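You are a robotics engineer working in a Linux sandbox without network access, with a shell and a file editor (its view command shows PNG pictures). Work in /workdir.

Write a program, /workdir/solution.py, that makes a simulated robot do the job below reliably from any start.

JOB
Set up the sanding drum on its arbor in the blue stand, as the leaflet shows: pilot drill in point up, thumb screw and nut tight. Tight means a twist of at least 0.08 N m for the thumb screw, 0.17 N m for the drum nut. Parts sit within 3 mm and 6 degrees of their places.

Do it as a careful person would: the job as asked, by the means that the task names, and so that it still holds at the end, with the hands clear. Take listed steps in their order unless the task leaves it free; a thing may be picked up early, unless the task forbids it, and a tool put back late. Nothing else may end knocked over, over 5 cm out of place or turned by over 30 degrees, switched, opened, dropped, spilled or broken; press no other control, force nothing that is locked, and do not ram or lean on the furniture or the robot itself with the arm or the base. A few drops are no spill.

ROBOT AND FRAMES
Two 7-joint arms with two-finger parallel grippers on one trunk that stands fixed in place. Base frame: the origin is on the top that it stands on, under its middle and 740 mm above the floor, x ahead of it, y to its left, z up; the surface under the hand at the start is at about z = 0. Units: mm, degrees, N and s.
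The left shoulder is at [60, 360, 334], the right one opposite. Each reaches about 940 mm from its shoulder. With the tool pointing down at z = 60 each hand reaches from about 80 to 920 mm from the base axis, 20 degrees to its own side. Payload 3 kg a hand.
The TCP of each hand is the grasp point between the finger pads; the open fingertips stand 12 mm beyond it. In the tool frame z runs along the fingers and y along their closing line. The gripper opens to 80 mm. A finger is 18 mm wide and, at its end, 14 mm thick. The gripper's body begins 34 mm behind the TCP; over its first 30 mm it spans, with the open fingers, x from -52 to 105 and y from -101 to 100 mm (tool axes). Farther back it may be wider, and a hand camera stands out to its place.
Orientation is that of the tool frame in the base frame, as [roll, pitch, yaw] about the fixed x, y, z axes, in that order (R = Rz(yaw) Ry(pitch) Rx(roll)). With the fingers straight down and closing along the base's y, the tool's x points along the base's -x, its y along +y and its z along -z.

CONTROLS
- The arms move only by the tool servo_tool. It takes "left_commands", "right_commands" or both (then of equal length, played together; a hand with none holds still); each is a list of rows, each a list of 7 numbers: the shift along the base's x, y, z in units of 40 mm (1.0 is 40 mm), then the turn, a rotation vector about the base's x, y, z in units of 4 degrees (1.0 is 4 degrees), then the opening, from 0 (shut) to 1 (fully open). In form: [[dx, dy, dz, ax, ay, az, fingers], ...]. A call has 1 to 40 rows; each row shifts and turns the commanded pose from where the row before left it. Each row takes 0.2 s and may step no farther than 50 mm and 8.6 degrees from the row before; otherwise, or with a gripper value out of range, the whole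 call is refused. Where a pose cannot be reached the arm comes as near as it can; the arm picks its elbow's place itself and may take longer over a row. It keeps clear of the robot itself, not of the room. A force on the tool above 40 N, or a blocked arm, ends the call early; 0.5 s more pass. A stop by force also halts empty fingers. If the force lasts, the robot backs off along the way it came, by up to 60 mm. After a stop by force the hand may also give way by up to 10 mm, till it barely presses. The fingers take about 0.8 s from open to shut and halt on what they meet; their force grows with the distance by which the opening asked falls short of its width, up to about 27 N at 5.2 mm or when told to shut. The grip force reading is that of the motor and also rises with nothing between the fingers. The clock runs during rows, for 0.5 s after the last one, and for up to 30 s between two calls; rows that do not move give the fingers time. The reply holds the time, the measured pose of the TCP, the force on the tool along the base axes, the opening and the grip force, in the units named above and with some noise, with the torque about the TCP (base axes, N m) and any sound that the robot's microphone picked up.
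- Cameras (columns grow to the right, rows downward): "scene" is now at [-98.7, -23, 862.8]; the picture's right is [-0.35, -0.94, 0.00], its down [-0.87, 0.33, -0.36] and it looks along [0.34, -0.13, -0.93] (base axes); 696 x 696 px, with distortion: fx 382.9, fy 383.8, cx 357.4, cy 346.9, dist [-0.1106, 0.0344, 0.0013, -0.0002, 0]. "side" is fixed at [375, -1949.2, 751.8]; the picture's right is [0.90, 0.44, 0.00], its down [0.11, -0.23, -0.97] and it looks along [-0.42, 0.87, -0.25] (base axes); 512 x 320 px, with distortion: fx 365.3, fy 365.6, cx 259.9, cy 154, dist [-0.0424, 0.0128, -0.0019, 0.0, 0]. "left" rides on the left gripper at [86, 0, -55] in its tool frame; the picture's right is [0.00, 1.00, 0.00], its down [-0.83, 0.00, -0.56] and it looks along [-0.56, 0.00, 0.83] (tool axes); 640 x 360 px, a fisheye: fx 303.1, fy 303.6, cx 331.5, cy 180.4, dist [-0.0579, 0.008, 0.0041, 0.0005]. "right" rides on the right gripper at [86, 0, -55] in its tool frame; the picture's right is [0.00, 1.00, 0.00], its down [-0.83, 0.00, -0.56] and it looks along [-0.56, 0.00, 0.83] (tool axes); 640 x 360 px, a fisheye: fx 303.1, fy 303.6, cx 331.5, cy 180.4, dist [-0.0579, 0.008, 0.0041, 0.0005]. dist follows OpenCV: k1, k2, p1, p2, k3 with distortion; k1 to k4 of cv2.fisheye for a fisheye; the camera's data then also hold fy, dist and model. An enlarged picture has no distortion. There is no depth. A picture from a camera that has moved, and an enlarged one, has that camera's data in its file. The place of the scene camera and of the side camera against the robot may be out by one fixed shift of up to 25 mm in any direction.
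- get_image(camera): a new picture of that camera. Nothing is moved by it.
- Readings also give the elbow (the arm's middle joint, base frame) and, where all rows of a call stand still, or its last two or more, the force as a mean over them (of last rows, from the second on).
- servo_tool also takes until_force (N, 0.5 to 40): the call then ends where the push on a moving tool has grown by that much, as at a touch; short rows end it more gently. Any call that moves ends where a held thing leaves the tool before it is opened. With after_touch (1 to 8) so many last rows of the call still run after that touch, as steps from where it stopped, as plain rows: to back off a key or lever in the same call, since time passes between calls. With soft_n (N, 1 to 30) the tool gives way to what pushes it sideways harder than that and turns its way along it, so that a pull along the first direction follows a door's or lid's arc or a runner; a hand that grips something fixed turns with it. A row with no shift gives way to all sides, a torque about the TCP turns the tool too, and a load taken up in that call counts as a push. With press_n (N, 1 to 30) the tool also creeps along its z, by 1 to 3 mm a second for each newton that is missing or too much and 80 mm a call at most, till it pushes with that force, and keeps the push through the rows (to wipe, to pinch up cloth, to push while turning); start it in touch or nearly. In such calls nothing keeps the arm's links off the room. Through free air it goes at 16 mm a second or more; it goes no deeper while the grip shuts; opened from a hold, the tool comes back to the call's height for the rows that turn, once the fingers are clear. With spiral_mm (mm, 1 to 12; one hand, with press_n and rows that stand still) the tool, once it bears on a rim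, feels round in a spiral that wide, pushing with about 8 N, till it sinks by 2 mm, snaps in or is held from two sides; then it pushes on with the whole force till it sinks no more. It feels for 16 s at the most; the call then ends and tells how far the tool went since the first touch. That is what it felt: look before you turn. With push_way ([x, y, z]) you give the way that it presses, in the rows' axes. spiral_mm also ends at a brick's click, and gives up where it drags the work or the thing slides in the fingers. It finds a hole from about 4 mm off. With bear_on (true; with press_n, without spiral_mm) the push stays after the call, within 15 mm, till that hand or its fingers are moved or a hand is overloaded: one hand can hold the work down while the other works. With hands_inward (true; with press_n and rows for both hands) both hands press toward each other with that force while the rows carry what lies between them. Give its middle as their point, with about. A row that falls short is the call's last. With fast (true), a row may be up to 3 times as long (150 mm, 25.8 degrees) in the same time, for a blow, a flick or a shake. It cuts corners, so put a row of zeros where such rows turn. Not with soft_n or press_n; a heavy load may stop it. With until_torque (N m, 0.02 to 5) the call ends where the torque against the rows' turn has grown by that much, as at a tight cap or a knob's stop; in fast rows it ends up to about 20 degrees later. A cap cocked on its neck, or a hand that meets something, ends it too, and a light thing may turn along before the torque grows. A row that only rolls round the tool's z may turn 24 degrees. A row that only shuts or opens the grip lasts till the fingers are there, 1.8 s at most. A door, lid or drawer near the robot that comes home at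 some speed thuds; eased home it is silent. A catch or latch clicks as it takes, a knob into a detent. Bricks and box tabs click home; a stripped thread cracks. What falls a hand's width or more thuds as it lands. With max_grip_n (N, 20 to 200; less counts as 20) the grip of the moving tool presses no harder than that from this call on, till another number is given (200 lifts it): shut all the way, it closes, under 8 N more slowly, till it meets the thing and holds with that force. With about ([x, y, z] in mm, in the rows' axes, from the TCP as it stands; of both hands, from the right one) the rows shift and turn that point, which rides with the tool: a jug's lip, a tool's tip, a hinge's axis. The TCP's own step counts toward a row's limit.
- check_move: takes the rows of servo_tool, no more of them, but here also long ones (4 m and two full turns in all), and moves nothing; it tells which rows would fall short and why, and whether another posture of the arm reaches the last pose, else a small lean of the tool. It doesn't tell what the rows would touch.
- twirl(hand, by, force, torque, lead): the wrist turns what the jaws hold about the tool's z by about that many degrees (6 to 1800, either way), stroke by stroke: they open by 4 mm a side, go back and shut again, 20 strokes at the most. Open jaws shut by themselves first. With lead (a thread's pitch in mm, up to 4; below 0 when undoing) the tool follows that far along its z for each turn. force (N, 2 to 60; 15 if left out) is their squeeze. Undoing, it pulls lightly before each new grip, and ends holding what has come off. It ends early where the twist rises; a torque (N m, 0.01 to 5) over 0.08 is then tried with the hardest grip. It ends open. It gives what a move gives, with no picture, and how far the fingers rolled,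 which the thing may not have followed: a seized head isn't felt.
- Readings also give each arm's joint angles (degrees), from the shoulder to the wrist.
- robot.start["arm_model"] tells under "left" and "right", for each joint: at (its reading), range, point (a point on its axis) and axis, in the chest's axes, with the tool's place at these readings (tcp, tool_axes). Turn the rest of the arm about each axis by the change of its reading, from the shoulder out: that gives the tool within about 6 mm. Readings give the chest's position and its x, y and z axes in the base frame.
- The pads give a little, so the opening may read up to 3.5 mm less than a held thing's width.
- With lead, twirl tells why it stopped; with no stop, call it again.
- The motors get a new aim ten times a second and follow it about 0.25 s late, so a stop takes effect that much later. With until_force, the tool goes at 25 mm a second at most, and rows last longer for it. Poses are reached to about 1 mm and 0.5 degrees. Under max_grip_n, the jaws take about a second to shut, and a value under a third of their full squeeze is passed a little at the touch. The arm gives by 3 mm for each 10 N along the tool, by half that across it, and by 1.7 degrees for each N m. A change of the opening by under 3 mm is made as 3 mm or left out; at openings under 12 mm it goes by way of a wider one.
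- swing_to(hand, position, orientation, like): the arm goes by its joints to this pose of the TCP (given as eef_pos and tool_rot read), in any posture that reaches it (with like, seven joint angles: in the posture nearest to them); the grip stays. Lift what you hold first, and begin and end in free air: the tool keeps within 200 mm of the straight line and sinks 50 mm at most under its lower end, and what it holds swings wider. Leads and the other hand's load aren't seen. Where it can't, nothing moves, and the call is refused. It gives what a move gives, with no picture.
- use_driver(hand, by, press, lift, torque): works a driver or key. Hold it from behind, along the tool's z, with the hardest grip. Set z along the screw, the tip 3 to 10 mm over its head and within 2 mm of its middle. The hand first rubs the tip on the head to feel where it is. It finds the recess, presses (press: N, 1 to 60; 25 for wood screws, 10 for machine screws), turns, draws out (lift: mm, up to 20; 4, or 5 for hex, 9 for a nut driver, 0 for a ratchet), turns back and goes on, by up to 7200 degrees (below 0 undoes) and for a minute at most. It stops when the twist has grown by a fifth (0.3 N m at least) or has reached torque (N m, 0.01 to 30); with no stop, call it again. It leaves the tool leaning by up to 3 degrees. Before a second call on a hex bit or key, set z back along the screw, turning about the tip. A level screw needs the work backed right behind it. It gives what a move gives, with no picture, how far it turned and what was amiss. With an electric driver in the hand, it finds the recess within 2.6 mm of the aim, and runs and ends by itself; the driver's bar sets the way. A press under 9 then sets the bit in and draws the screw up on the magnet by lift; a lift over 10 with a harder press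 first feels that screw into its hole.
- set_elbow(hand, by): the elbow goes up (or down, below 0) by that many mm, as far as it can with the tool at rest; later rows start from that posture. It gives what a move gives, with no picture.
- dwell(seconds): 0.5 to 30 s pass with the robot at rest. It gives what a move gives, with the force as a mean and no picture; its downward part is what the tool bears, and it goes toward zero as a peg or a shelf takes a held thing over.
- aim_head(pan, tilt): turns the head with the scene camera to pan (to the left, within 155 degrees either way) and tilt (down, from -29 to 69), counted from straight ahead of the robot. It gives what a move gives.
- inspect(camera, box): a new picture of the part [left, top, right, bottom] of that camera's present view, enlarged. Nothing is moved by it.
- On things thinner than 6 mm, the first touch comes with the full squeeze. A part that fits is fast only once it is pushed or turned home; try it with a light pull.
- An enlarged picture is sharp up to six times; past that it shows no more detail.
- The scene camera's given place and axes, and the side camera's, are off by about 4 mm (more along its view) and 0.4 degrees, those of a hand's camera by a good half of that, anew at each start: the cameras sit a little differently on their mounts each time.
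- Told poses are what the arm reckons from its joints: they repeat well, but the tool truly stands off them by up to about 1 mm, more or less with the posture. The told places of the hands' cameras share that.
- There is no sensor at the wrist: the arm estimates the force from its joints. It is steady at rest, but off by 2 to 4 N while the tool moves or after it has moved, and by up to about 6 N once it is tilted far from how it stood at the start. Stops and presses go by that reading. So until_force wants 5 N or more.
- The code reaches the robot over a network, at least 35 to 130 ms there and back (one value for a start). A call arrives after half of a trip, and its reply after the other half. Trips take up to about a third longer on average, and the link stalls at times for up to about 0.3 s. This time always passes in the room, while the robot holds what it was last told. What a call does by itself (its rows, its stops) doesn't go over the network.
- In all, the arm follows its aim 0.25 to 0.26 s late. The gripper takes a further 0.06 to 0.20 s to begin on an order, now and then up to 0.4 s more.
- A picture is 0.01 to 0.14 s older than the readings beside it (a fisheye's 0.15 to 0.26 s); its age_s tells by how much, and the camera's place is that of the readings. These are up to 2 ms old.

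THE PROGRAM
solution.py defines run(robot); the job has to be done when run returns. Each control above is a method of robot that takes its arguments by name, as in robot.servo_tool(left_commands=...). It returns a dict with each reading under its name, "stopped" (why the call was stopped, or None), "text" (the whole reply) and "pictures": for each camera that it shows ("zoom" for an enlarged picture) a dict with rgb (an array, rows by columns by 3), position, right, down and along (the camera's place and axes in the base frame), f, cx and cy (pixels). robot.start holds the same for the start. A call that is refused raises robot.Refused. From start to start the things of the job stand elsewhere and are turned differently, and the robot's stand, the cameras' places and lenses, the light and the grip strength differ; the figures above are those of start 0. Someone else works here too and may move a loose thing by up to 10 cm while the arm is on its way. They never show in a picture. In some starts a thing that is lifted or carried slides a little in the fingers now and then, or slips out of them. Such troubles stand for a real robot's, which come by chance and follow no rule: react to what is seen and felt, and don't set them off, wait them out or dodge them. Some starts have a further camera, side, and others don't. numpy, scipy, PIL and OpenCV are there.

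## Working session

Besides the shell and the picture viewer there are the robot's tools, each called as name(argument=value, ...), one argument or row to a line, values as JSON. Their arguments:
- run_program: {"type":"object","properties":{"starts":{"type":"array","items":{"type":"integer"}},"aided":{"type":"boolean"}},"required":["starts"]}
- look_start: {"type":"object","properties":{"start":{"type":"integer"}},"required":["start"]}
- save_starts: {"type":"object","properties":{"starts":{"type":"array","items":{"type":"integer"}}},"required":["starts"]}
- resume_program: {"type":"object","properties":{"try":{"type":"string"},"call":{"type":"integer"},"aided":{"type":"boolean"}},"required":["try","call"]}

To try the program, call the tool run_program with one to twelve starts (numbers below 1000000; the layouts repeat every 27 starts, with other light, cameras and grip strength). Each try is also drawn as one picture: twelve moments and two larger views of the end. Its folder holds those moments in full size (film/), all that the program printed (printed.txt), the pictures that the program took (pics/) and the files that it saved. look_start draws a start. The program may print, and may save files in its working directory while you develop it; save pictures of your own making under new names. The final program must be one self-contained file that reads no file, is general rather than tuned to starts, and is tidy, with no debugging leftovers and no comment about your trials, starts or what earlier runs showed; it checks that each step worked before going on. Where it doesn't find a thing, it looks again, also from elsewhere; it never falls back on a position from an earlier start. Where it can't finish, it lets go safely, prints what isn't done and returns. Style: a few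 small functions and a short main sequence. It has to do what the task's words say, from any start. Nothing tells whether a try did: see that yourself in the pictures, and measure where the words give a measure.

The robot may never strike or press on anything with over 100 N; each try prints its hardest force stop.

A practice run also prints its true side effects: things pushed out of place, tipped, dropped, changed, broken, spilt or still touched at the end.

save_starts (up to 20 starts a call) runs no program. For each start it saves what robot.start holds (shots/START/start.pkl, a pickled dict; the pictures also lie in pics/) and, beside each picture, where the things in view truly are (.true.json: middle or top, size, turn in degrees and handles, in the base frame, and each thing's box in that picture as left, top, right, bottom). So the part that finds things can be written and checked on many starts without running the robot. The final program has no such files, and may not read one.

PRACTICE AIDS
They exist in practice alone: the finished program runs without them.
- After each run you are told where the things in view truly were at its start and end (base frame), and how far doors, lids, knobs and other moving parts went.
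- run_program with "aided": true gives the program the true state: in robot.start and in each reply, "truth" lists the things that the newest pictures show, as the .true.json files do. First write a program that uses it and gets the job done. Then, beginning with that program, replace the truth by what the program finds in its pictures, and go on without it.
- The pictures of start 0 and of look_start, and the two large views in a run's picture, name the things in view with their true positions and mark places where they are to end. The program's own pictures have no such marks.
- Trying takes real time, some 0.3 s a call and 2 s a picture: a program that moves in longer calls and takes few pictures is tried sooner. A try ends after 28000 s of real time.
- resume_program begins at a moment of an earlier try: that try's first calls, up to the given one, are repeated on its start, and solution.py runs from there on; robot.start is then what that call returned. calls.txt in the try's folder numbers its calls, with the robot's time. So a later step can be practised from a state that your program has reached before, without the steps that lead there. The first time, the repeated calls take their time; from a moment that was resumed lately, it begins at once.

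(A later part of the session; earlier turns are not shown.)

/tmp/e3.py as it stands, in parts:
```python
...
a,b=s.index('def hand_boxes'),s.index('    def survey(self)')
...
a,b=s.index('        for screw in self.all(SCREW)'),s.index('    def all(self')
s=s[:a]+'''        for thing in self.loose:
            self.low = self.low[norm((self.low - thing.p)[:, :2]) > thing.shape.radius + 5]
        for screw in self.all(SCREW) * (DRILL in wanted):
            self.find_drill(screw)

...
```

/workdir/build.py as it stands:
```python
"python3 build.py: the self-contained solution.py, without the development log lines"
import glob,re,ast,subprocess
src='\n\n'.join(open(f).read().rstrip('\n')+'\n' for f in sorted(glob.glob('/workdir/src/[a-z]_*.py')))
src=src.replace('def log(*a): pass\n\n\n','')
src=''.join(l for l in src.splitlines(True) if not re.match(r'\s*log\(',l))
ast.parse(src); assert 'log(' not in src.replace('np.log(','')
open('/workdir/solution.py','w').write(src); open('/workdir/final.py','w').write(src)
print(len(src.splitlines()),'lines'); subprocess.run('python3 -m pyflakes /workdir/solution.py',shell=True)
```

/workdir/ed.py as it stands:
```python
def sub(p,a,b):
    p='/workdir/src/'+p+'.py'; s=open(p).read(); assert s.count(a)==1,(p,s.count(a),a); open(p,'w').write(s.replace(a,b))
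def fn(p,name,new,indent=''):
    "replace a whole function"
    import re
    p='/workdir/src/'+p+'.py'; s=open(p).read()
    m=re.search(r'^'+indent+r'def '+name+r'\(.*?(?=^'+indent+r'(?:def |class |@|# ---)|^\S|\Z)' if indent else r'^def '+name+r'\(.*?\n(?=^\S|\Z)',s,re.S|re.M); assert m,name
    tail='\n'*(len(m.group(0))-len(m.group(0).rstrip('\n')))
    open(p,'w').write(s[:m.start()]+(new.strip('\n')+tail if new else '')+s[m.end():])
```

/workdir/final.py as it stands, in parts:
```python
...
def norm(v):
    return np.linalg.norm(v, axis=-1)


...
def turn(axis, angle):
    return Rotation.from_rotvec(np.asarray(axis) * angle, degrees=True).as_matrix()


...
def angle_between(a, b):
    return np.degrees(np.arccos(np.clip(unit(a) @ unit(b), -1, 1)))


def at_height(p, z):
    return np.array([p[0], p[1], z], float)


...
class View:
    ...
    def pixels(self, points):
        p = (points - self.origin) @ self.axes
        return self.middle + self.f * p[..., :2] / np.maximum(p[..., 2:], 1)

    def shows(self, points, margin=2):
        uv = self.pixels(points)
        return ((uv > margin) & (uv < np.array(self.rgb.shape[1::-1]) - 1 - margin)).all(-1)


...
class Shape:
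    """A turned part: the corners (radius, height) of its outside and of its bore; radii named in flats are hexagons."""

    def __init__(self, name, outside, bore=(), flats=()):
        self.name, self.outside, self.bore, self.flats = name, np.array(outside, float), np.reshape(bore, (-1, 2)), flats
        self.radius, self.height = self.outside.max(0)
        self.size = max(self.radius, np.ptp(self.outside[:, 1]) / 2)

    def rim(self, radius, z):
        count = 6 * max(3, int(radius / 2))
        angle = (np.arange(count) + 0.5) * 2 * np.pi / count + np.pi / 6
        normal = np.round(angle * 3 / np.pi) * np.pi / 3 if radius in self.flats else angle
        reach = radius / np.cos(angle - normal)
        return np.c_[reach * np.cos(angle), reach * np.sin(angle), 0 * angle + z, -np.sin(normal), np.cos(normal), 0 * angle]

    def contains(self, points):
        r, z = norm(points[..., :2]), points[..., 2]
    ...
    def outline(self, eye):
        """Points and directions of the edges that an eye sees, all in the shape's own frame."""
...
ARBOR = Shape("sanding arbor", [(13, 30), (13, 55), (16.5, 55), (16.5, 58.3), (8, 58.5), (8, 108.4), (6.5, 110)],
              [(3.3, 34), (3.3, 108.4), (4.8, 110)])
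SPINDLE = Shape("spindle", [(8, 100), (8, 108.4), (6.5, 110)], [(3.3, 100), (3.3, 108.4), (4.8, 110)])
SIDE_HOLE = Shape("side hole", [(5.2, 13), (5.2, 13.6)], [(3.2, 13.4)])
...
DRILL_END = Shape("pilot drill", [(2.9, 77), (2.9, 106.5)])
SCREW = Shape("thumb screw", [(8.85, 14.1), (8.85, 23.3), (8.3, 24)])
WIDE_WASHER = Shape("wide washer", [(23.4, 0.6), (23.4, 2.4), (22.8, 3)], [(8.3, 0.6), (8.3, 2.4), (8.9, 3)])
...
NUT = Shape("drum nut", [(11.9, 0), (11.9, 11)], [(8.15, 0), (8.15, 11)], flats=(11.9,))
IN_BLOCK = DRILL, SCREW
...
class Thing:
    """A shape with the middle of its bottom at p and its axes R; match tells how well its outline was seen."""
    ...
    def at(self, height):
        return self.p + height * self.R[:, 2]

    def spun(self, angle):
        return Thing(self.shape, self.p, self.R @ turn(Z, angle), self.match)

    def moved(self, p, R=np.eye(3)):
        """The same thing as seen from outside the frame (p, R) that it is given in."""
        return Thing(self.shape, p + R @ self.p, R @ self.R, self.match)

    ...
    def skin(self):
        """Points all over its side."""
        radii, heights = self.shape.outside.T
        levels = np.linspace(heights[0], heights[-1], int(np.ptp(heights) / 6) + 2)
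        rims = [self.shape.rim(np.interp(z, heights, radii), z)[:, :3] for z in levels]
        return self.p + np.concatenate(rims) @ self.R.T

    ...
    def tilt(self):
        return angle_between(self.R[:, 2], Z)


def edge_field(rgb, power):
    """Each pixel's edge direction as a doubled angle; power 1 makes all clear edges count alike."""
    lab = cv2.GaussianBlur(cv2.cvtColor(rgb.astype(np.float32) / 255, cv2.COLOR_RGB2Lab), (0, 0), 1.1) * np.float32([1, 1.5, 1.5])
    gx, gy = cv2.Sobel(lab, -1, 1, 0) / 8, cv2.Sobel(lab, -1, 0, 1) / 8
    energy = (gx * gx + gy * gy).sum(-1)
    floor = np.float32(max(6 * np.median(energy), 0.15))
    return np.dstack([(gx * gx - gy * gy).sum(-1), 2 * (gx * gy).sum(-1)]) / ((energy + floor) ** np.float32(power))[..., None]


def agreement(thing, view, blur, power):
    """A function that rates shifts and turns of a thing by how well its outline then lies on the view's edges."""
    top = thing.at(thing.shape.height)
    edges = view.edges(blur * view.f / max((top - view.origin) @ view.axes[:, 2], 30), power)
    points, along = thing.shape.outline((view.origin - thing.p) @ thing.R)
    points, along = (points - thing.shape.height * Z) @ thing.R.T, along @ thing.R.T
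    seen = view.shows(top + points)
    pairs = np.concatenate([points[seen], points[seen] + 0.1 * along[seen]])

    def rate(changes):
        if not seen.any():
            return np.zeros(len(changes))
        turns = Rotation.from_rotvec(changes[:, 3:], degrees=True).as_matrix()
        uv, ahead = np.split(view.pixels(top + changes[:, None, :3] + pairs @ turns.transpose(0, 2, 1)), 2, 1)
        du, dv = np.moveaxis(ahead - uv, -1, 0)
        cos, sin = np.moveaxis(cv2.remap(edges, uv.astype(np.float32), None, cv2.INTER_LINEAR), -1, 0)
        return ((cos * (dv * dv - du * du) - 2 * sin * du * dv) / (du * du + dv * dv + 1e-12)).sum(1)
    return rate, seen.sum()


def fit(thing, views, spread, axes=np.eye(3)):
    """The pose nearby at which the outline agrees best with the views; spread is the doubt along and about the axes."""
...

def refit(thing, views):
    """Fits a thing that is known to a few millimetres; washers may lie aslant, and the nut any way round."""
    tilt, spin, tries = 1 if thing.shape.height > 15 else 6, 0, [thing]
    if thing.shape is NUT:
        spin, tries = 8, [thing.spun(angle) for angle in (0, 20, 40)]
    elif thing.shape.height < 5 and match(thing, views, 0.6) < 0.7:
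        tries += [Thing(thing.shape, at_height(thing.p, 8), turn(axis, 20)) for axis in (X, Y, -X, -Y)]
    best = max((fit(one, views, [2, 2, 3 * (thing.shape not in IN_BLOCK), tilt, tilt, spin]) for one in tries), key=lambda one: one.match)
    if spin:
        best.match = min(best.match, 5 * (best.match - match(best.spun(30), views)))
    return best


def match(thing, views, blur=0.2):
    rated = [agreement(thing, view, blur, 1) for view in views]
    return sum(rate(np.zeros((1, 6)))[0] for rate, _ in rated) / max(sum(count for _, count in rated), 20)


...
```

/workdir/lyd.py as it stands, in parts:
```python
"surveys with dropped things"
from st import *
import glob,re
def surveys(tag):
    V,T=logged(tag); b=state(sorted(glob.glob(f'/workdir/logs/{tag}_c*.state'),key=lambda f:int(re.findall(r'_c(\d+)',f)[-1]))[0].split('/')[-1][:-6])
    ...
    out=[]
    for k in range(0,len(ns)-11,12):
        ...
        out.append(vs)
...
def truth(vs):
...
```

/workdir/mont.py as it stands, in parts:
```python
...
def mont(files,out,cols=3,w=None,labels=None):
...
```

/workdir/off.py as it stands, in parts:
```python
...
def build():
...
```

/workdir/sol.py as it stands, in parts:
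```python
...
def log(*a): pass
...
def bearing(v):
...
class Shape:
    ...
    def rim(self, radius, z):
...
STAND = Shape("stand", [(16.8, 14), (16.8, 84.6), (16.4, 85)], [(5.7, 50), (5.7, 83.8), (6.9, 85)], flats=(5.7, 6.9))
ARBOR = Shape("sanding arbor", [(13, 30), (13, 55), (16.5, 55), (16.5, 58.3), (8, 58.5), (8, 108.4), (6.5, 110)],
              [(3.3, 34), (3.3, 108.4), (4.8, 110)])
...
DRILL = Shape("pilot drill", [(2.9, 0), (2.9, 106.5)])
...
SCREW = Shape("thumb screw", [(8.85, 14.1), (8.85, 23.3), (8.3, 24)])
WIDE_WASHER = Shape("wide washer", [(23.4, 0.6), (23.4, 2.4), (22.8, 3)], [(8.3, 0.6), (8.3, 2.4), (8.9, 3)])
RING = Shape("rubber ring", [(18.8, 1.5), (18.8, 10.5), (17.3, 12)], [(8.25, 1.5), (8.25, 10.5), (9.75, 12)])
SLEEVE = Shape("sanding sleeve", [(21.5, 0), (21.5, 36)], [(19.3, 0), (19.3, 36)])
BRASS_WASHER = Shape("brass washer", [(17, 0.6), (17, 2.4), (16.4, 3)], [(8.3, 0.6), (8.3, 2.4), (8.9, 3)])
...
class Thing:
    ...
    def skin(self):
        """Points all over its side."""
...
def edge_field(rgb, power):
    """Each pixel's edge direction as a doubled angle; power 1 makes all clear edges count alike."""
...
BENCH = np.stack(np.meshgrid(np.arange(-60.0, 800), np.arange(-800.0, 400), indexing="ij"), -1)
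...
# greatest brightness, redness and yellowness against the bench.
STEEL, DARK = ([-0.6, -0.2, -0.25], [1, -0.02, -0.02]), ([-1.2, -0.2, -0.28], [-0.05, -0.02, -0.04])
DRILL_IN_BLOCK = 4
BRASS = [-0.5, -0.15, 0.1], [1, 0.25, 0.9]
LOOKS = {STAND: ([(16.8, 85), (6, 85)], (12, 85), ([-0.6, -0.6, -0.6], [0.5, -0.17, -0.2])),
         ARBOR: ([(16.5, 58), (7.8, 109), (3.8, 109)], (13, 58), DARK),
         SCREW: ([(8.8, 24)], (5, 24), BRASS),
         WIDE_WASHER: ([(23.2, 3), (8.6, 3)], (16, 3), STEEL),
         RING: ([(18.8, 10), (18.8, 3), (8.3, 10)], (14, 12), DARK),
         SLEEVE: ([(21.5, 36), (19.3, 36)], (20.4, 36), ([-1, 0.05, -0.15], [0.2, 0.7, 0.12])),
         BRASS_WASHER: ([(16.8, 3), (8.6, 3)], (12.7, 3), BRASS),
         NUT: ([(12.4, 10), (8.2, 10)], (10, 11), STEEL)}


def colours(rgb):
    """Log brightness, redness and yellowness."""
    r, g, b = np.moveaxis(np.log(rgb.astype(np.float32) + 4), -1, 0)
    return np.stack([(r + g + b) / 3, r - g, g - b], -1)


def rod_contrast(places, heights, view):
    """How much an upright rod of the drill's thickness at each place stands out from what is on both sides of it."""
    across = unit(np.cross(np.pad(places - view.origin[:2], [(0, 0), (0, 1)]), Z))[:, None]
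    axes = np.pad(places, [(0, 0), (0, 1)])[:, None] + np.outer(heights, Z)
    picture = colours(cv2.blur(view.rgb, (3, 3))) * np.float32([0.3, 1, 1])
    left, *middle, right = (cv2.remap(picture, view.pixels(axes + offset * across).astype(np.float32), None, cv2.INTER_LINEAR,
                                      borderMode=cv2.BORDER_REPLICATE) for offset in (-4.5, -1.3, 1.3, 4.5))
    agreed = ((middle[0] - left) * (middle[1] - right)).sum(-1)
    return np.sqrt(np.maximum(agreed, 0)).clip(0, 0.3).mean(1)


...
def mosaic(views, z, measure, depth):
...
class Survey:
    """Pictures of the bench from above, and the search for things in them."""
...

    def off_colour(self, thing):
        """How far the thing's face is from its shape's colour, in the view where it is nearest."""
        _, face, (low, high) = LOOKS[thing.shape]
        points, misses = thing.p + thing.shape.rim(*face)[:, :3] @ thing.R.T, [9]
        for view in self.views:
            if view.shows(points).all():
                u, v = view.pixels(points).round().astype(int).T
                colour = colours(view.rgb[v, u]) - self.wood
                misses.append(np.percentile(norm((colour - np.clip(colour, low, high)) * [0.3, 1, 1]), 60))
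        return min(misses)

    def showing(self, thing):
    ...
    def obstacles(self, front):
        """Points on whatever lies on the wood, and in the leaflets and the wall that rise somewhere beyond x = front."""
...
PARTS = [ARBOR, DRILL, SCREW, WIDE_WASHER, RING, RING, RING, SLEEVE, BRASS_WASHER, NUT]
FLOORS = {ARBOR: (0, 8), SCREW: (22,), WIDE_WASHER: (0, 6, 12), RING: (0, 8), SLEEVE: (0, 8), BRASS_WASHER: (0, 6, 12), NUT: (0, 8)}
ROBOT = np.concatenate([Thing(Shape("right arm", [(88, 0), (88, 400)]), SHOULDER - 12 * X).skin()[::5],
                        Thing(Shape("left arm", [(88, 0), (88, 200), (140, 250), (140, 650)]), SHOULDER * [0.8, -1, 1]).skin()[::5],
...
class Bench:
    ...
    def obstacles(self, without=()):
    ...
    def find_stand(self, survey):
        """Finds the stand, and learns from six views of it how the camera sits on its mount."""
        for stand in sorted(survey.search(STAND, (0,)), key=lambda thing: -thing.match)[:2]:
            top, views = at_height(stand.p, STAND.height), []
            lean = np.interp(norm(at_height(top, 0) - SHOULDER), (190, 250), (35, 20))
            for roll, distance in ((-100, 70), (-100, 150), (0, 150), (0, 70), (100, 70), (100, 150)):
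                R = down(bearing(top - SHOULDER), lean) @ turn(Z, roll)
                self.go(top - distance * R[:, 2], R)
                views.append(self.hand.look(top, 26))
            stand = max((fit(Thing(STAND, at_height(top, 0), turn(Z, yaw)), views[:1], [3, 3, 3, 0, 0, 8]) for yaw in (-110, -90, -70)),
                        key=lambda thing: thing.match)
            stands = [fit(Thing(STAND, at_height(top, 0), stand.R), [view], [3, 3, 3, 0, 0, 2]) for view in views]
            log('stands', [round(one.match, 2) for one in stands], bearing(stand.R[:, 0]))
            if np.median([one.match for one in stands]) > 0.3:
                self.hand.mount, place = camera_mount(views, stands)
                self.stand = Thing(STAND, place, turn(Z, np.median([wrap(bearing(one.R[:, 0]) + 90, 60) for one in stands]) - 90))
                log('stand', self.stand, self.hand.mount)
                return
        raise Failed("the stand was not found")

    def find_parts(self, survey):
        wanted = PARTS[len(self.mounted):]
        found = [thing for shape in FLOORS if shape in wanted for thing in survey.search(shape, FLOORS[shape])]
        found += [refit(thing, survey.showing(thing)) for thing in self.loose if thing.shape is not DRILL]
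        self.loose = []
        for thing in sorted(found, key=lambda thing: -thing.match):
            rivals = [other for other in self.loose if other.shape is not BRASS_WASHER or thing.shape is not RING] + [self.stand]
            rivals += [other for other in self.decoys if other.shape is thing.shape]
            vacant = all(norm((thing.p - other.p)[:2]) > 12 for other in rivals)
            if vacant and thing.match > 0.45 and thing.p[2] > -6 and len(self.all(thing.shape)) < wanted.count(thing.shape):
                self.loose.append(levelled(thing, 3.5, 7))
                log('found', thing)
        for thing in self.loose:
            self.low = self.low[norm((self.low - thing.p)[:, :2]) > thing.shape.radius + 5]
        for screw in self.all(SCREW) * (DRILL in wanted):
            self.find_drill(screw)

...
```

```bash
cd /workdir
cat > /tmp/e.py <<'EOF'
from ed import *
sub('b_shapes','''    """A turned part: the corners (radius, height) of its outside and of its bore; radii named in flats are hexagons."""

    def __init__(self, name, outside, bore=(), flats=()):
        self.name, self.outside, self.bore, self.flats = name, np.array(outside, float), np.reshape(bore, (-1, 2)), flats
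''','''    """A turned part: the corners (radius, height) of its outside and of its bore; radii named in flats are hexagons.

    stem is the radius of a lower end that shows only when the part has fallen over."""

    def __init__(self, name, outside, bore=(), flats=(), stem=0):
        self.name, self.outside, self.bore, self.flats = name, np.array(outside, float), np.reshape(bore, (-1, 2)), flats
        self.whole = Shape(name, [(stem, 0), (stem, outside[0][1]), *outside], bore) if stem else self
''')
sub('b_shapes','''[(3.3, 34), (3.3, 108.4), (4.8, 110)])
SPINDLE''','''[(3.3, 34), (3.3, 108.4), (4.8, 110)], stem=5.9)
SPINDLE''')
sub('b_shapes','(8.85, 23.3), (8.3, 24)])','(8.85, 23.3), (8.3, 24)], stem=3)')
sub('b_shapes','''        radii, heights = self.shape.outside.T
''','''        radii, heights = self.body.outside.T
''')
sub('b_shapes','''        return angle_between(self.R[:, 2], Z)

''','''        return angle_between(self.R[:, 2], Z)

    @property
    def fallen(self):
        return self.tilt > 50 and self.p[2] < 70

    @property
    def body(self):
        return self.shape.whole if self.fallen else self.shape

    @property
    def lowest(self):
        return self.p[2] + (self.shape.whole.outside @ [-norm(self.R[:2, 2]), self.R[2, 2]]).min()


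def lying(shape, place, yaw, tilt):
    """The shape at rest with that tilt, its middle over the place and its top toward yaw."""
    thing = Thing(shape, np.zeros(3), turn(Z, yaw) @ turn(Y, tilt))
    return thing.moved(place - at_height(thing.at(shape.height / 2), thing.lowest))

''')
sub('b_shapes','points, along = thing.shape.outline(','points, along = thing.body.outline(')
fn('b_shapes','refit','''
def refit(thing, views):
    """Fits a thing that is known to a few millimetres; washers may lie aslant, and the nut any way round."""
    tilt, spin, tries = 1 if thing.shape.height > 15 else 6, 0, [thing]
    if thing.fallen:
        return fit(thing, views, [2, 2, 3, *[300 / max(thing.shape.height, 50)] * 2, 0], thing.R)
    if thing.shape is NUT:
        spin, tries = 8, [thing.spun(angle) for angle in (0, 20, 40)]
    elif thing.shape.height < 5 and match(thing, views, 0.6) < 0.7:
        tries += [Thing(thing.shape, at_height(thing.p, 8), turn(axis, 20)) for axis in (X, Y, -X, -Y)]
    best = max((fit(one, views, [2, 2, 3 * (thing.shape not in IN_BLOCK), tilt, tilt, spin]) for one in tries), key=lambda one: one.match)
    if spin:
        best.match = min(best.match, 5 * (best.match - match(best.spun(30), views)))
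    return best
''')
EOF
PYTHONPATH=. python3 /tmp/e.py; cat > /tmp/t.py <<'EOF'
import sys; sys.path.insert(0,'/workdir')
from lyd import *
ims=[];lab=[]
for L in (0,2,5,8,12,15):
    b,S=surveys(f'd2_{L}')
    for t in truth(S[-1]):
        if t['name'] in SHAPES and 25<t['tilt'] and not(t['tilt']==180 and 'ring' in t['name']):
            c=np.array(t['centre'],float); vs=[v for v in S[-1]+S[-2] if v.shows(c,10)]
            if not vs: print(L,t['name'],'unseen'); continue
            v=min(vs,key=lambda v:norm(v.pixels(c)-320)); u=v.pixels(c); s=220 if t['name'][-4:] in('rill','rbor') else 100
            ims.append(cv2.resize(cv2.getRectSubPix(bgr(v),(s,s),(float(u[0]),float(u[1]))),(260,260),interpolation=cv2.INTER_CUBIC)); lab.append(f"{L} {t['tilt']}")
mont(ims,'v/a.png',6,260,labels=lab)
EOF
python3 /tmp/t.py
```

```text
(no output)
```

View /workdir/v/a.png

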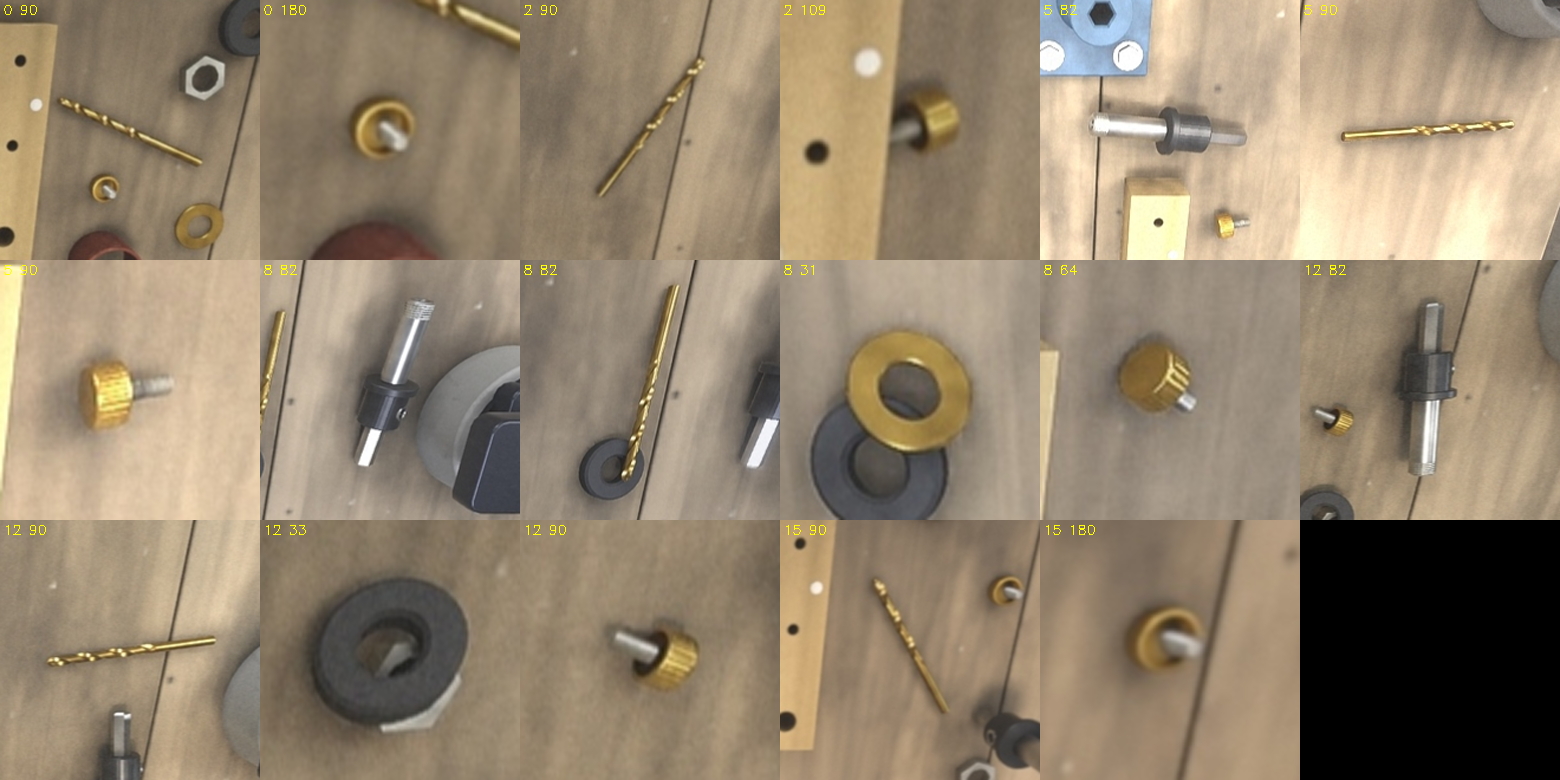

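```bash
cd /workdir && cat > /tmp/e.py <<'EOF'
from ed import *
sub('c_survey','''STEEL, DARK = ([-0.6, -0.2, -0.25], [1, -0.02, -0.02]), ([-1.2, -0.2, -0.28], [-0.05, -0.02, -0.04])
DRILL_IN_BLOCK = 4
BRASS = [-0.5, -0.15, 0.1], [1, 0.25, 0.9]
''','''STEEL, DARK = ([-0.6, -0.2, -0.25], [1, -0.02, -0.02]), ([-1.2, -0.2, -0.28], [-0.05, -0.02, -0.04])
BRASS = [-0.5, -0.15, 0.1], [1, 0.25, 0.9]
''')
sub('c_survey','''         SCREW: ([(8.8, 24)], (5, 24), BRASS),''','''         DRILL: ([], (2, 106), BRASS),
         SCREW: ([(8.8, 24)], (7.5, 24), BRASS),''')
sub('c_survey','''(10, 11), STEEL)}
''','''(10, 11), STEEL)}
DRILL_IN_BLOCK, BLOCK_TOP = 4, 34

# For each shape: the heights at which it may stand, and the tilts and heights at which it may lie after a fall.
FLOORS = {STAND: (0,), ARBOR: (0, 8), SCREW: (22,), WIDE_WASHER: (0, 6, 12), RING: (0, 8), SLEEVE: (0, 8), BRASS_WASHER: (0, 6, 12),
          NUT: (0, 8)}
RESTS = {ARBOR: [(82, 0)], DRILL: [(90, 1), (72, 0)], SCREW: [*product((90, 65, 180), (0, BLOCK_TOP))], WIDE_WASHER: [(30, 0)],
         RING: [(90, 0), (35, 0)], SLEEVE: [(90, 0)], BRASS_WASHER: [(35, 0)], NUT: [(90, 0)]}
''')
sub('c_survey','''def rod_contrast(''','''def colour_miss(colour, shape):
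    return norm((colour - np.clip(colour, *LOOKS[shape][2])) * [0.3, 1, 1])


def face(thing):
    """Points where a thing shows its colour from above."""
    shape, (radius, top) = thing.shape, LOOKS[thing.shape][1]
    circles = [(0.6 * radius, z) for z in np.linspace(shape.outside[0, 1] + 2, top - 2, 12)] if 50 < thing.tilt < 130 else [(radius, top)]
    return thing.p + np.concatenate([shape.rim(*circle)[:, :3] for circle in circles]) @ thing.R.T


def stencil_mean(layer, points, weights=1):
    """For each cell of the bench: the layer's weighted mean over the points, counted from that cell."""
    reach = int(abs(points[:, :2]).max()) + 4
    stencil = np.zeros((2 * reach + 1,) * 2, np.float32)
    np.add.at(stencil, tuple(reach + points[:, :2].round().astype(int).T), weights / len(points))
    return cv2.filter2D(layer, -1, cv2.GaussianBlur(stencil, (0, 0), 0.8))


def peaks(score, least):
    cells = np.argwhere((score == maximum_filter(score, 17)) & (score > least))
    return map(tuple, cells[np.argsort(-score[tuple(cells.T)])[:25]])


def point_on_top(drill, views):
    """A lying drill with its ends the right way round: the flutes make the half toward the point uneven."""
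    if drill.shape is not DRILL or not drill.fallen:
        return drill
    points, halves = drill.skin(), np.zeros(2)
    points = drill.p + np.array([[[x, y, z] for z in range(8, 100)] for x in (-1, 1) for y in (-1, 1)]) @ drill.R.T
    for view in views:
        brightness = cv2.remap(colours(view.rgb)[..., 0], view.pixels(points).astype(np.float32), None, cv2.INTER_LINEAR, None, cv2.BORDER_REPLICATE)
        steps = abs(brightness[:, 4:] - brightness[:, :-4])
        halves += steps[:, :32].mean(), steps[:, -32:].mean()
    log('halves', halves)
    return drill if halves[1] > halves[0] else Thing(DRILL, drill.at(DRILL.height), drill.R @ turn(X, 180), drill.match)


def rod_contrast(''')
sub('c_survey','''    points, halves = drill.skin(), np.zeros(2)
''','''    halves = np.zeros(2)
''')
fn('c_survey','circles','''
    def edges(self, z):
        if z not in self.layers:
            self.layers[z] = cv2.split(mosaic(self.views, z, lambda rgb: edge_field(rgb, 1), 2))
        return self.layers[z]

    def circles(self, radius, z):
        """How well a level circle at this height fits round each cell."""
        v, u = np.mgrid[-30:31, -30:31]
        band, angle = np.exp(-0.5 * ((np.hypot(u, v) - radius) / 0.8) ** 2), 2 * np.arctan2(v, u)
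        return sum(cv2.filter2D(layer, -1, band * wave(angle) / band.sum()) for layer, wave in zip(self.edges(z), (np.cos, np.sin)))

    def outlines(self, thing, z):
        """How well the outline of a thing at the origin, as seen from straight above, fits round each cell."""
        points, along = thing.body.outline((900 * Z + 200 * np.sign(Z @ thing.R[:, 2]) * (abs(thing.tilt - 90) < 30) * 0 - thing.p) @ thing.R)
        points, along = thing.p + points @ thing.R.T, along @ thing.R.T
        angle = 2 * np.arctan2(along[:, 0], along[:, 1])
        return -sum(stencil_mean(layer, points, wave(angle)) for layer, wave in zip(self.edges(z), (np.cos, np.sin)))
''','    ')
sub('c_survey','''(900 * Z + 200 * np.sign(Z @ thing.R[:, 2]) * (abs(thing.tilt - 90) < 30) * 0 - thing.p)''','(900 * Z - thing.p)')
fn('c_survey','off_colour','''
    def off_colour(self, thing):
        """How far the thing's face is from its shape's colour, in the view where it is nearest."""
        points, misses = face(thing), [9]
        for view in self.views:
            if view.shows(points).mean() > 0.7:
                u, v = view.pixels(points[view.shows(points)]).round().astype(int).T
                misses.append(np.percentile(colour_miss(colours(view.rgb[v, u]) - self.wood, thing.shape), 60))
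        return min(misses)
''','    ')
fn('c_survey','search','''
    def rated(self, guesses):
        """The first few guesses that have about the right colour, each fitted and rated."""
        found = [refit(thing, self.showing(thing)) for thing in [thing for thing in guesses if self.off_colour(thing) < 0.2][:6]]
        for thing in found:
            thing.match -= 2 * self.off_colour(thing)
        return found

    def search(self, shape):
        """The places where the shape seems to stand."""
        scores = np.array([np.mean([self.circles(r, floor + z) for r, z in LOOKS[shape][0]], 0) for floor in FLOORS[shape]])
        floors = np.array(FLOORS[shape])[scores.argmax(0)]
        return self.rated(Thing(shape, at_height(BENCH[cell], floors[cell])) for cell in peaks(scores.max(0), 0.15))

    def search_fallen(self, shape):
        """The places where the shape seems to lie on its side or aslant."""
        found = []
        for tilt, floor in RESTS[shape]:
            z = round(lying(shape, floor * Z, 0, tilt).at(shape.height / 2)[2])
            coloured = np.float32(colour_miss(mosaic(self.views, z, colours, 3) - self.wood, shape) < 0.04)
            best, yaws = np.zeros((2, *coloured.shape))
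            for yaw in np.arange(0, 360, 160 / shape.size):
                thing = lying(shape, floor * Z, yaw, tilt)
                score = self.outlines(thing, z) * stencil_mean(coloured, face(thing))
                yaws[score > best], best = yaw, np.maximum(best, score)
            log('peaks', [(*BENCH[cell], best[cell]) for cell in peaks(best, 0.12)][:4])
            found += self.rated(lying(shape, at_height(BENCH[cell], floor), yaws[cell], tilt) for cell in peaks(best, 0.12))
        return found
''','    ')
sub('d_bench','''FLOORS = {ARBOR: (0, 8), SCREW: (22,), WIDE_WASHER: (0, 6, 12), RING: (0, 8), SLEEVE: (0, 8), BRASS_WASHER: (0, 6, 12), NUT: (0, 8)}
''','')
sub('d_bench','survey.search(STAND, (0,))','survey.search(STAND)')
sub('d_bench','survey.search(shape, FLOORS[shape])','survey.search(shape)')
EOF
PYTHONPATH=. python3 /tmp/e.py; cat > /tmp/t.py <<'EOF'
import sys; sys.path.insert(0,'/workdir')
from lyd import *
for L in map(int,sys.argv[1:]):
    b,S=surveys(f'd2_{L}')
    for k in (1,2):
      s=Survey(S[k]); T=truth(S[k])
      for sh in (ARBOR,DRILL,SCREW)+(RING,)*(L==12):
        t0=time.time(); F=sorted(s.search_fallen(sh),key=lambda t:-t.match); tt=[t for t in T if t['name']==sh.name]; out=[]
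        for f in F[:3]:
            f=point_on_top(f,s.showing(f))
            c=f.at(55 if sh is DRILL else sh.height/2); t=min(tt,key=lambda t:norm(c-t['centre'])) if tt else dict(centre=np.zeros(3)); e=c-t['centre']
            out.append(f"m{f.match:.2f} t{f.tilt:.0f} y{bearing(f.R[:,2]):.0f} "+(f"e{e.round(1)}" if norm(e)<25 else f"FALSE{c.round()}"))
        print(L,k,sh.name[-5:],[t['tilt'] for t in tt],f'{time.time()-t0:.0f}s',' | '.join(out),flush=True)
EOF
(python3 /tmp/t.py 0 2 5 > o1.txt 2>&1 &  sleep 2; python3 /tmp/t.py 8 12 15 > o2.txt 2>&1; wait); cat o1.txt o2.txt
```

```text
0 1 arbor [0] 13s m0.60 t86 y179 FALSE[352. 314.  16.] | m0.58 t86 y2 FALSE[287. 314.  17.] | m0.57 t85 y177 FALSE[351. 248.  17.]
0 1 drill [90] 31s m0.77 t108 y-86 FALSE[423.  74.  17.] | m0.77 t72 y94 FALSE[444.  77.  19.] | m0.70 t90 y-91 FALSE[449.  51.   4.]
0 1 screw [180] 22s m0.57 t175 y127 e[ 0.3  1.5 -1.1] | m0.49 t74 y1 FALSE[442. 121.   4.] | m0.45 t114 y-91 FALSE[329. 249.  48.]
0 2 arbor [0] 13s m0.34 t84 y-177 FALSE[345. 253.  12.] | m0.28 t90 y79 FALSE[ 624. -708.   23.] | m0.26 t78 y113 FALSE[711. 378.  12.]
0 2 drill [90] 29s m0.75 t106 y88 FALSE[424.  51.  21.] | m0.75 t106 y87 FALSE[445.  52.  21.] | m0.72 t89 y-90 FALSE[425.  51.   4.]
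0 2 screw [180] 21s m0.65 t154 y89 FALSE[384. 396.  15.] | m0.62 t156 y90 FALSE[385. 376.  48.] | m0.60 t155 y109 FALSE[330. 397.  14.]
2 1 arbor [0] 12s m0.60 t86 y179 FALSE[350. 248.  17.] | m0.58 t86 y2 FALSE[285. 312.  17.] | m0.34 t87 y172 FALSE[343. 311.  17.]
2 1 drill [90] 31s m0.78 t108 y-86 FALSE[422.  74.  18.] | m0.78 t90 y-90 FALSE[425.  52.   4.] | m0.78 t89 y-90 FALSE[448.  52.   4.]
2 1 screw [109] 22s m0.48 t103 y176 FALSE[431. 121.   9.] | m0.48 t103 y178 FALSE[431.   9.  11.] | m0.47 t173 y-4 FALSE[ 448. -198.    5.]
2 2 arbor [0] 13s m0.42 t87 y-1 FALSE[360. 324.  17.] | m0.34 t85 y-177 FALSE[344. 253.  13.] | m0.29 t84 y-180 FALSE[345. 323.  17.]
2 2 drill [90] 28s m0.76 t89 y-90 FALSE[425.  53.   4.] | m0.76 t89 y-90 FALSE[447.  53.   4.] | m0.75 t107 y89 FALSE[423.  53.  21.]
2 2 screw [109] 20s m0.63 t155 y90 FALSE[383. 377.  49.] | m0.62 t155 y90 FALSE[382. 397.  15.] | m0.58 t155 y108 FALSE[333. 377.  48.]
5 1 arbor [82] 13s m0.67 t85 y178 FALSE[350. 248.  17.] | m0.52 t86 y-7 e[0.9 0.3 2.5] | m0.49 t88 y-0 FALSE[286. 322.  21.]
5 1 drill [90] 28s m0.79 t89 y90 FALSE[448.  57.   6.] | m0.79 t94 y89 FALSE[448.  46.   8.] | m0.78 t89 y90 FALSE[426.  65.   6.]
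5 1 screw [90] 21s m0.49 t66 y-3 FALSE[541. 363.  39.] | m0.48 t114 y-88 FALSE[459. 266.  12.] | m0.48 t104 y179 FALSE[431.  13.  11.]
5 2 arbor [82] 13s m0.44 t82 y-8 e[0.7 0.8 0.5] | m0.35 t85 y-177 FALSE[345. 253.  16.] | m0.27 t90 y79 FALSE[ 766. -731.   23.]
5 2 drill [90] 29s m0.66 t90 y-90 FALSE[323.  85.   3.] | m0.65 t91 y-90 FALSE[323.  42.   4.] | m0.63 t108 y-84 FALSE[560. 394.  16.]
5 2 screw [90] 21s m0.64 t153 y89 FALSE[383. 398.  16.] | m0.63 t155 y90 FALSE[383. 377.  49.] | m0.61 t152 y106 FALSE[333. 379.  48.]
8 1 arbor [82] 13s m0.77 t86 y1 FALSE[284. 362.  17.] | m0.69 t85 y178 FALSE[349. 361.  15.] | m0.66 t85 y176 FALSE[349. 295.  16.]
8 1 drill [82] 30s m0.78 t89 y-90 FALSE[425. 103.   4.] | m0.77 t90 y-90 FALSE[447. 103.   5.] | m0.74 t107 y-85 FALSE[422. 121.  17.]
8 1 screw [64] 22s m0.57 t68 y-29 e[ 0.1 -0.8  0.2] | m0.56 t48 y-177 e[10.1 -2.8 -3.2] | m0.53 t167 y64 e[ 3.9 -4.2  2.2]
8 2 arbor [82] 13s m0.40 t81 y-94 e[-1.2 -1.6 -2.4] | m0.37 t89 y7 FALSE[367. 361.  21.] | m0.34 t83 y178 FALSE[344. 371.  17.]
8 2 drill [82] 29s m0.80 t107 y-88 FALSE[445. 125.  20.] | m0.79 t108 y-88 FALSE[423. 125.  19.] | m0.77 t75 y-91 FALSE[423.  97.  24.]
8 2 screw [64] 22s m0.60 t69 y-29 e[ 0.5 -1.1  0.3] | m0.55 t43 y-139 e[ 9.7 -0.9 -3.3] | m0.48 t175 y92 e[ 5.5 -4.7  5.1]
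12 1 arbor [82] 12s m0.35 t88 y-179 FALSE[295. 300.  18.] | m0.33 t85 y7 FALSE[319. 357.  22.] | m0.29 t83 y176 FALSE[294. 364.  15.]
12 1 drill [90] 30s m0.65 t81 y-6 FALSE[312. 301.  24.] | m0.62 t88 y-1 FALSE[301. 311.   7.] | m0.62 t90 y-0 FALSE[377. 312.   4.]
12 1 screw [90] 22s m0.54 t81 y-1 FALSE[391. 173.   5.] | m0.54 t98 y180 FALSE[381. 157.  10.] | m0.51 t97 y178 FALSE[382. 172.   8.]
12 1  ring [0, 33, 0] 13s m0.78 t90 y104 FALSE[ 786. -639.   19.] | m0.72 t89 y104 FALSE[ 762. -645.   18.] | m0.60 t70 y125 FALSE[522. 373.  16.]
12 2 arbor [82] 12s m0.39 t83 y96 e[ 1.2  1.3 -0.3] | m0.28 t81 y179 FALSE[296. 365.  11.] | m0.22 t90 y88 FALSE[ 494. -719.   23.]
12 2 drill [90] 28s m0.60 t87 y7 e[-2.3  0.6 -1. ] | m0.59 t104 y7 FALSE[307. 368.  18.] | m0.57 t89 y-90 FALSE[271. 135.   5.]
12 2 screw [90] 22s m0.50 t90 y1 FALSE[391.  87.   8.] | m0.45 t173 y99 FALSE[ 373. -278.    6.] | m0.45 t169 y5 FALSE[ 515. -211.   45.]
12 2  ring [0, 33, 0] 12s m0.71 t90 y88 FALSE[ 779. -677.   18.] | m0.68 t73 y121 FALSE[514. 364.  18.] | m0.64 t27 y-91 e[ 2.  -1.1  3.6]
15 1 arbor [0] 12s m0.58 t85 y179 FALSE[348. 247.  17.] | m0.58 t86 y179 FALSE[349. 313.  16.] | m0.25 t87 y-4 FALSE[365. 303.  22.]
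15 1 drill [90] 30s m0.75 t75 y-94 FALSE[442.  35.  21.] | m0.75 t74 y-94 FALSE[421.  34.  22.] | m0.72 t88 y-91 FALSE[447.  41.   3.]
15 1 screw [180] 21s m0.65 t177 y140 e[-1.7 -2.1 -1.2] | m0.47 t82 y-93 FALSE[354. 268.  10.] | m0.47 t114 y-91 FALSE[326. 248.  48.]
15 2 arbor [0] 12s m0.27 t84 y-179 FALSE[344. 323.  17.] | m0.26 t79 y115 FALSE[705. 379.  15.] | m0.24 t87 y83 FALSE[ 628. -705.   22.]
15 2 drill [90] 29s m0.79 t72 y-91 FALSE[423.  36.  18.] | m0.72 t86 y-90 FALSE[424.  40.  -2.] | m0.70 t87 y-90 FALSE[446.  41.   3.]
15 2 screw [180] 21s m0.64 t156 y88 FALSE[381. 397.  14.] | m0.62 t177 y147 e[-1.1 -2.6 -0.9] | m0.62 t156 y91 FALSE[382. 377.  48.]
```

```bash
cd /workdir && cat > /tmp/t.py <<'EOF'
import sys; sys.path.insert(0,'/workdir')
from lyd import *
ims=[]
for L,k in ((0,1),(5,2),(12,1)):
    b,S=surveys(f'd2_{L}'); s=Survey(S[k])
    im=mosaic(S[k],3,lambda rgb:rgb.astype(np.float32),3)[...,::-1].astype(np.uint8).copy()
    m=colour_miss(mosaic(S[k],3,colours,3)-s.wood,DRILL)<0.04
    low,tall=s.obstacles(b.stand.p[0]+110)
    im2=im.copy(); im2[m]=(0,255,255)
    for p in tall: cv2.circle(im2,(int(p[1]+800),int(p[0]+60)),2,(0,0,255),-1)
    ims+=[im[40:640,550:][::-1,::-1],im2[40:640,550:][::-1,::-1]]
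mont([np.ascontiguousarray(i) for i in ims[::2]+ims[1::2]],'v/a.png',3,520)
EOF
python3 /tmp/t.py
```

```text
(no output)
```

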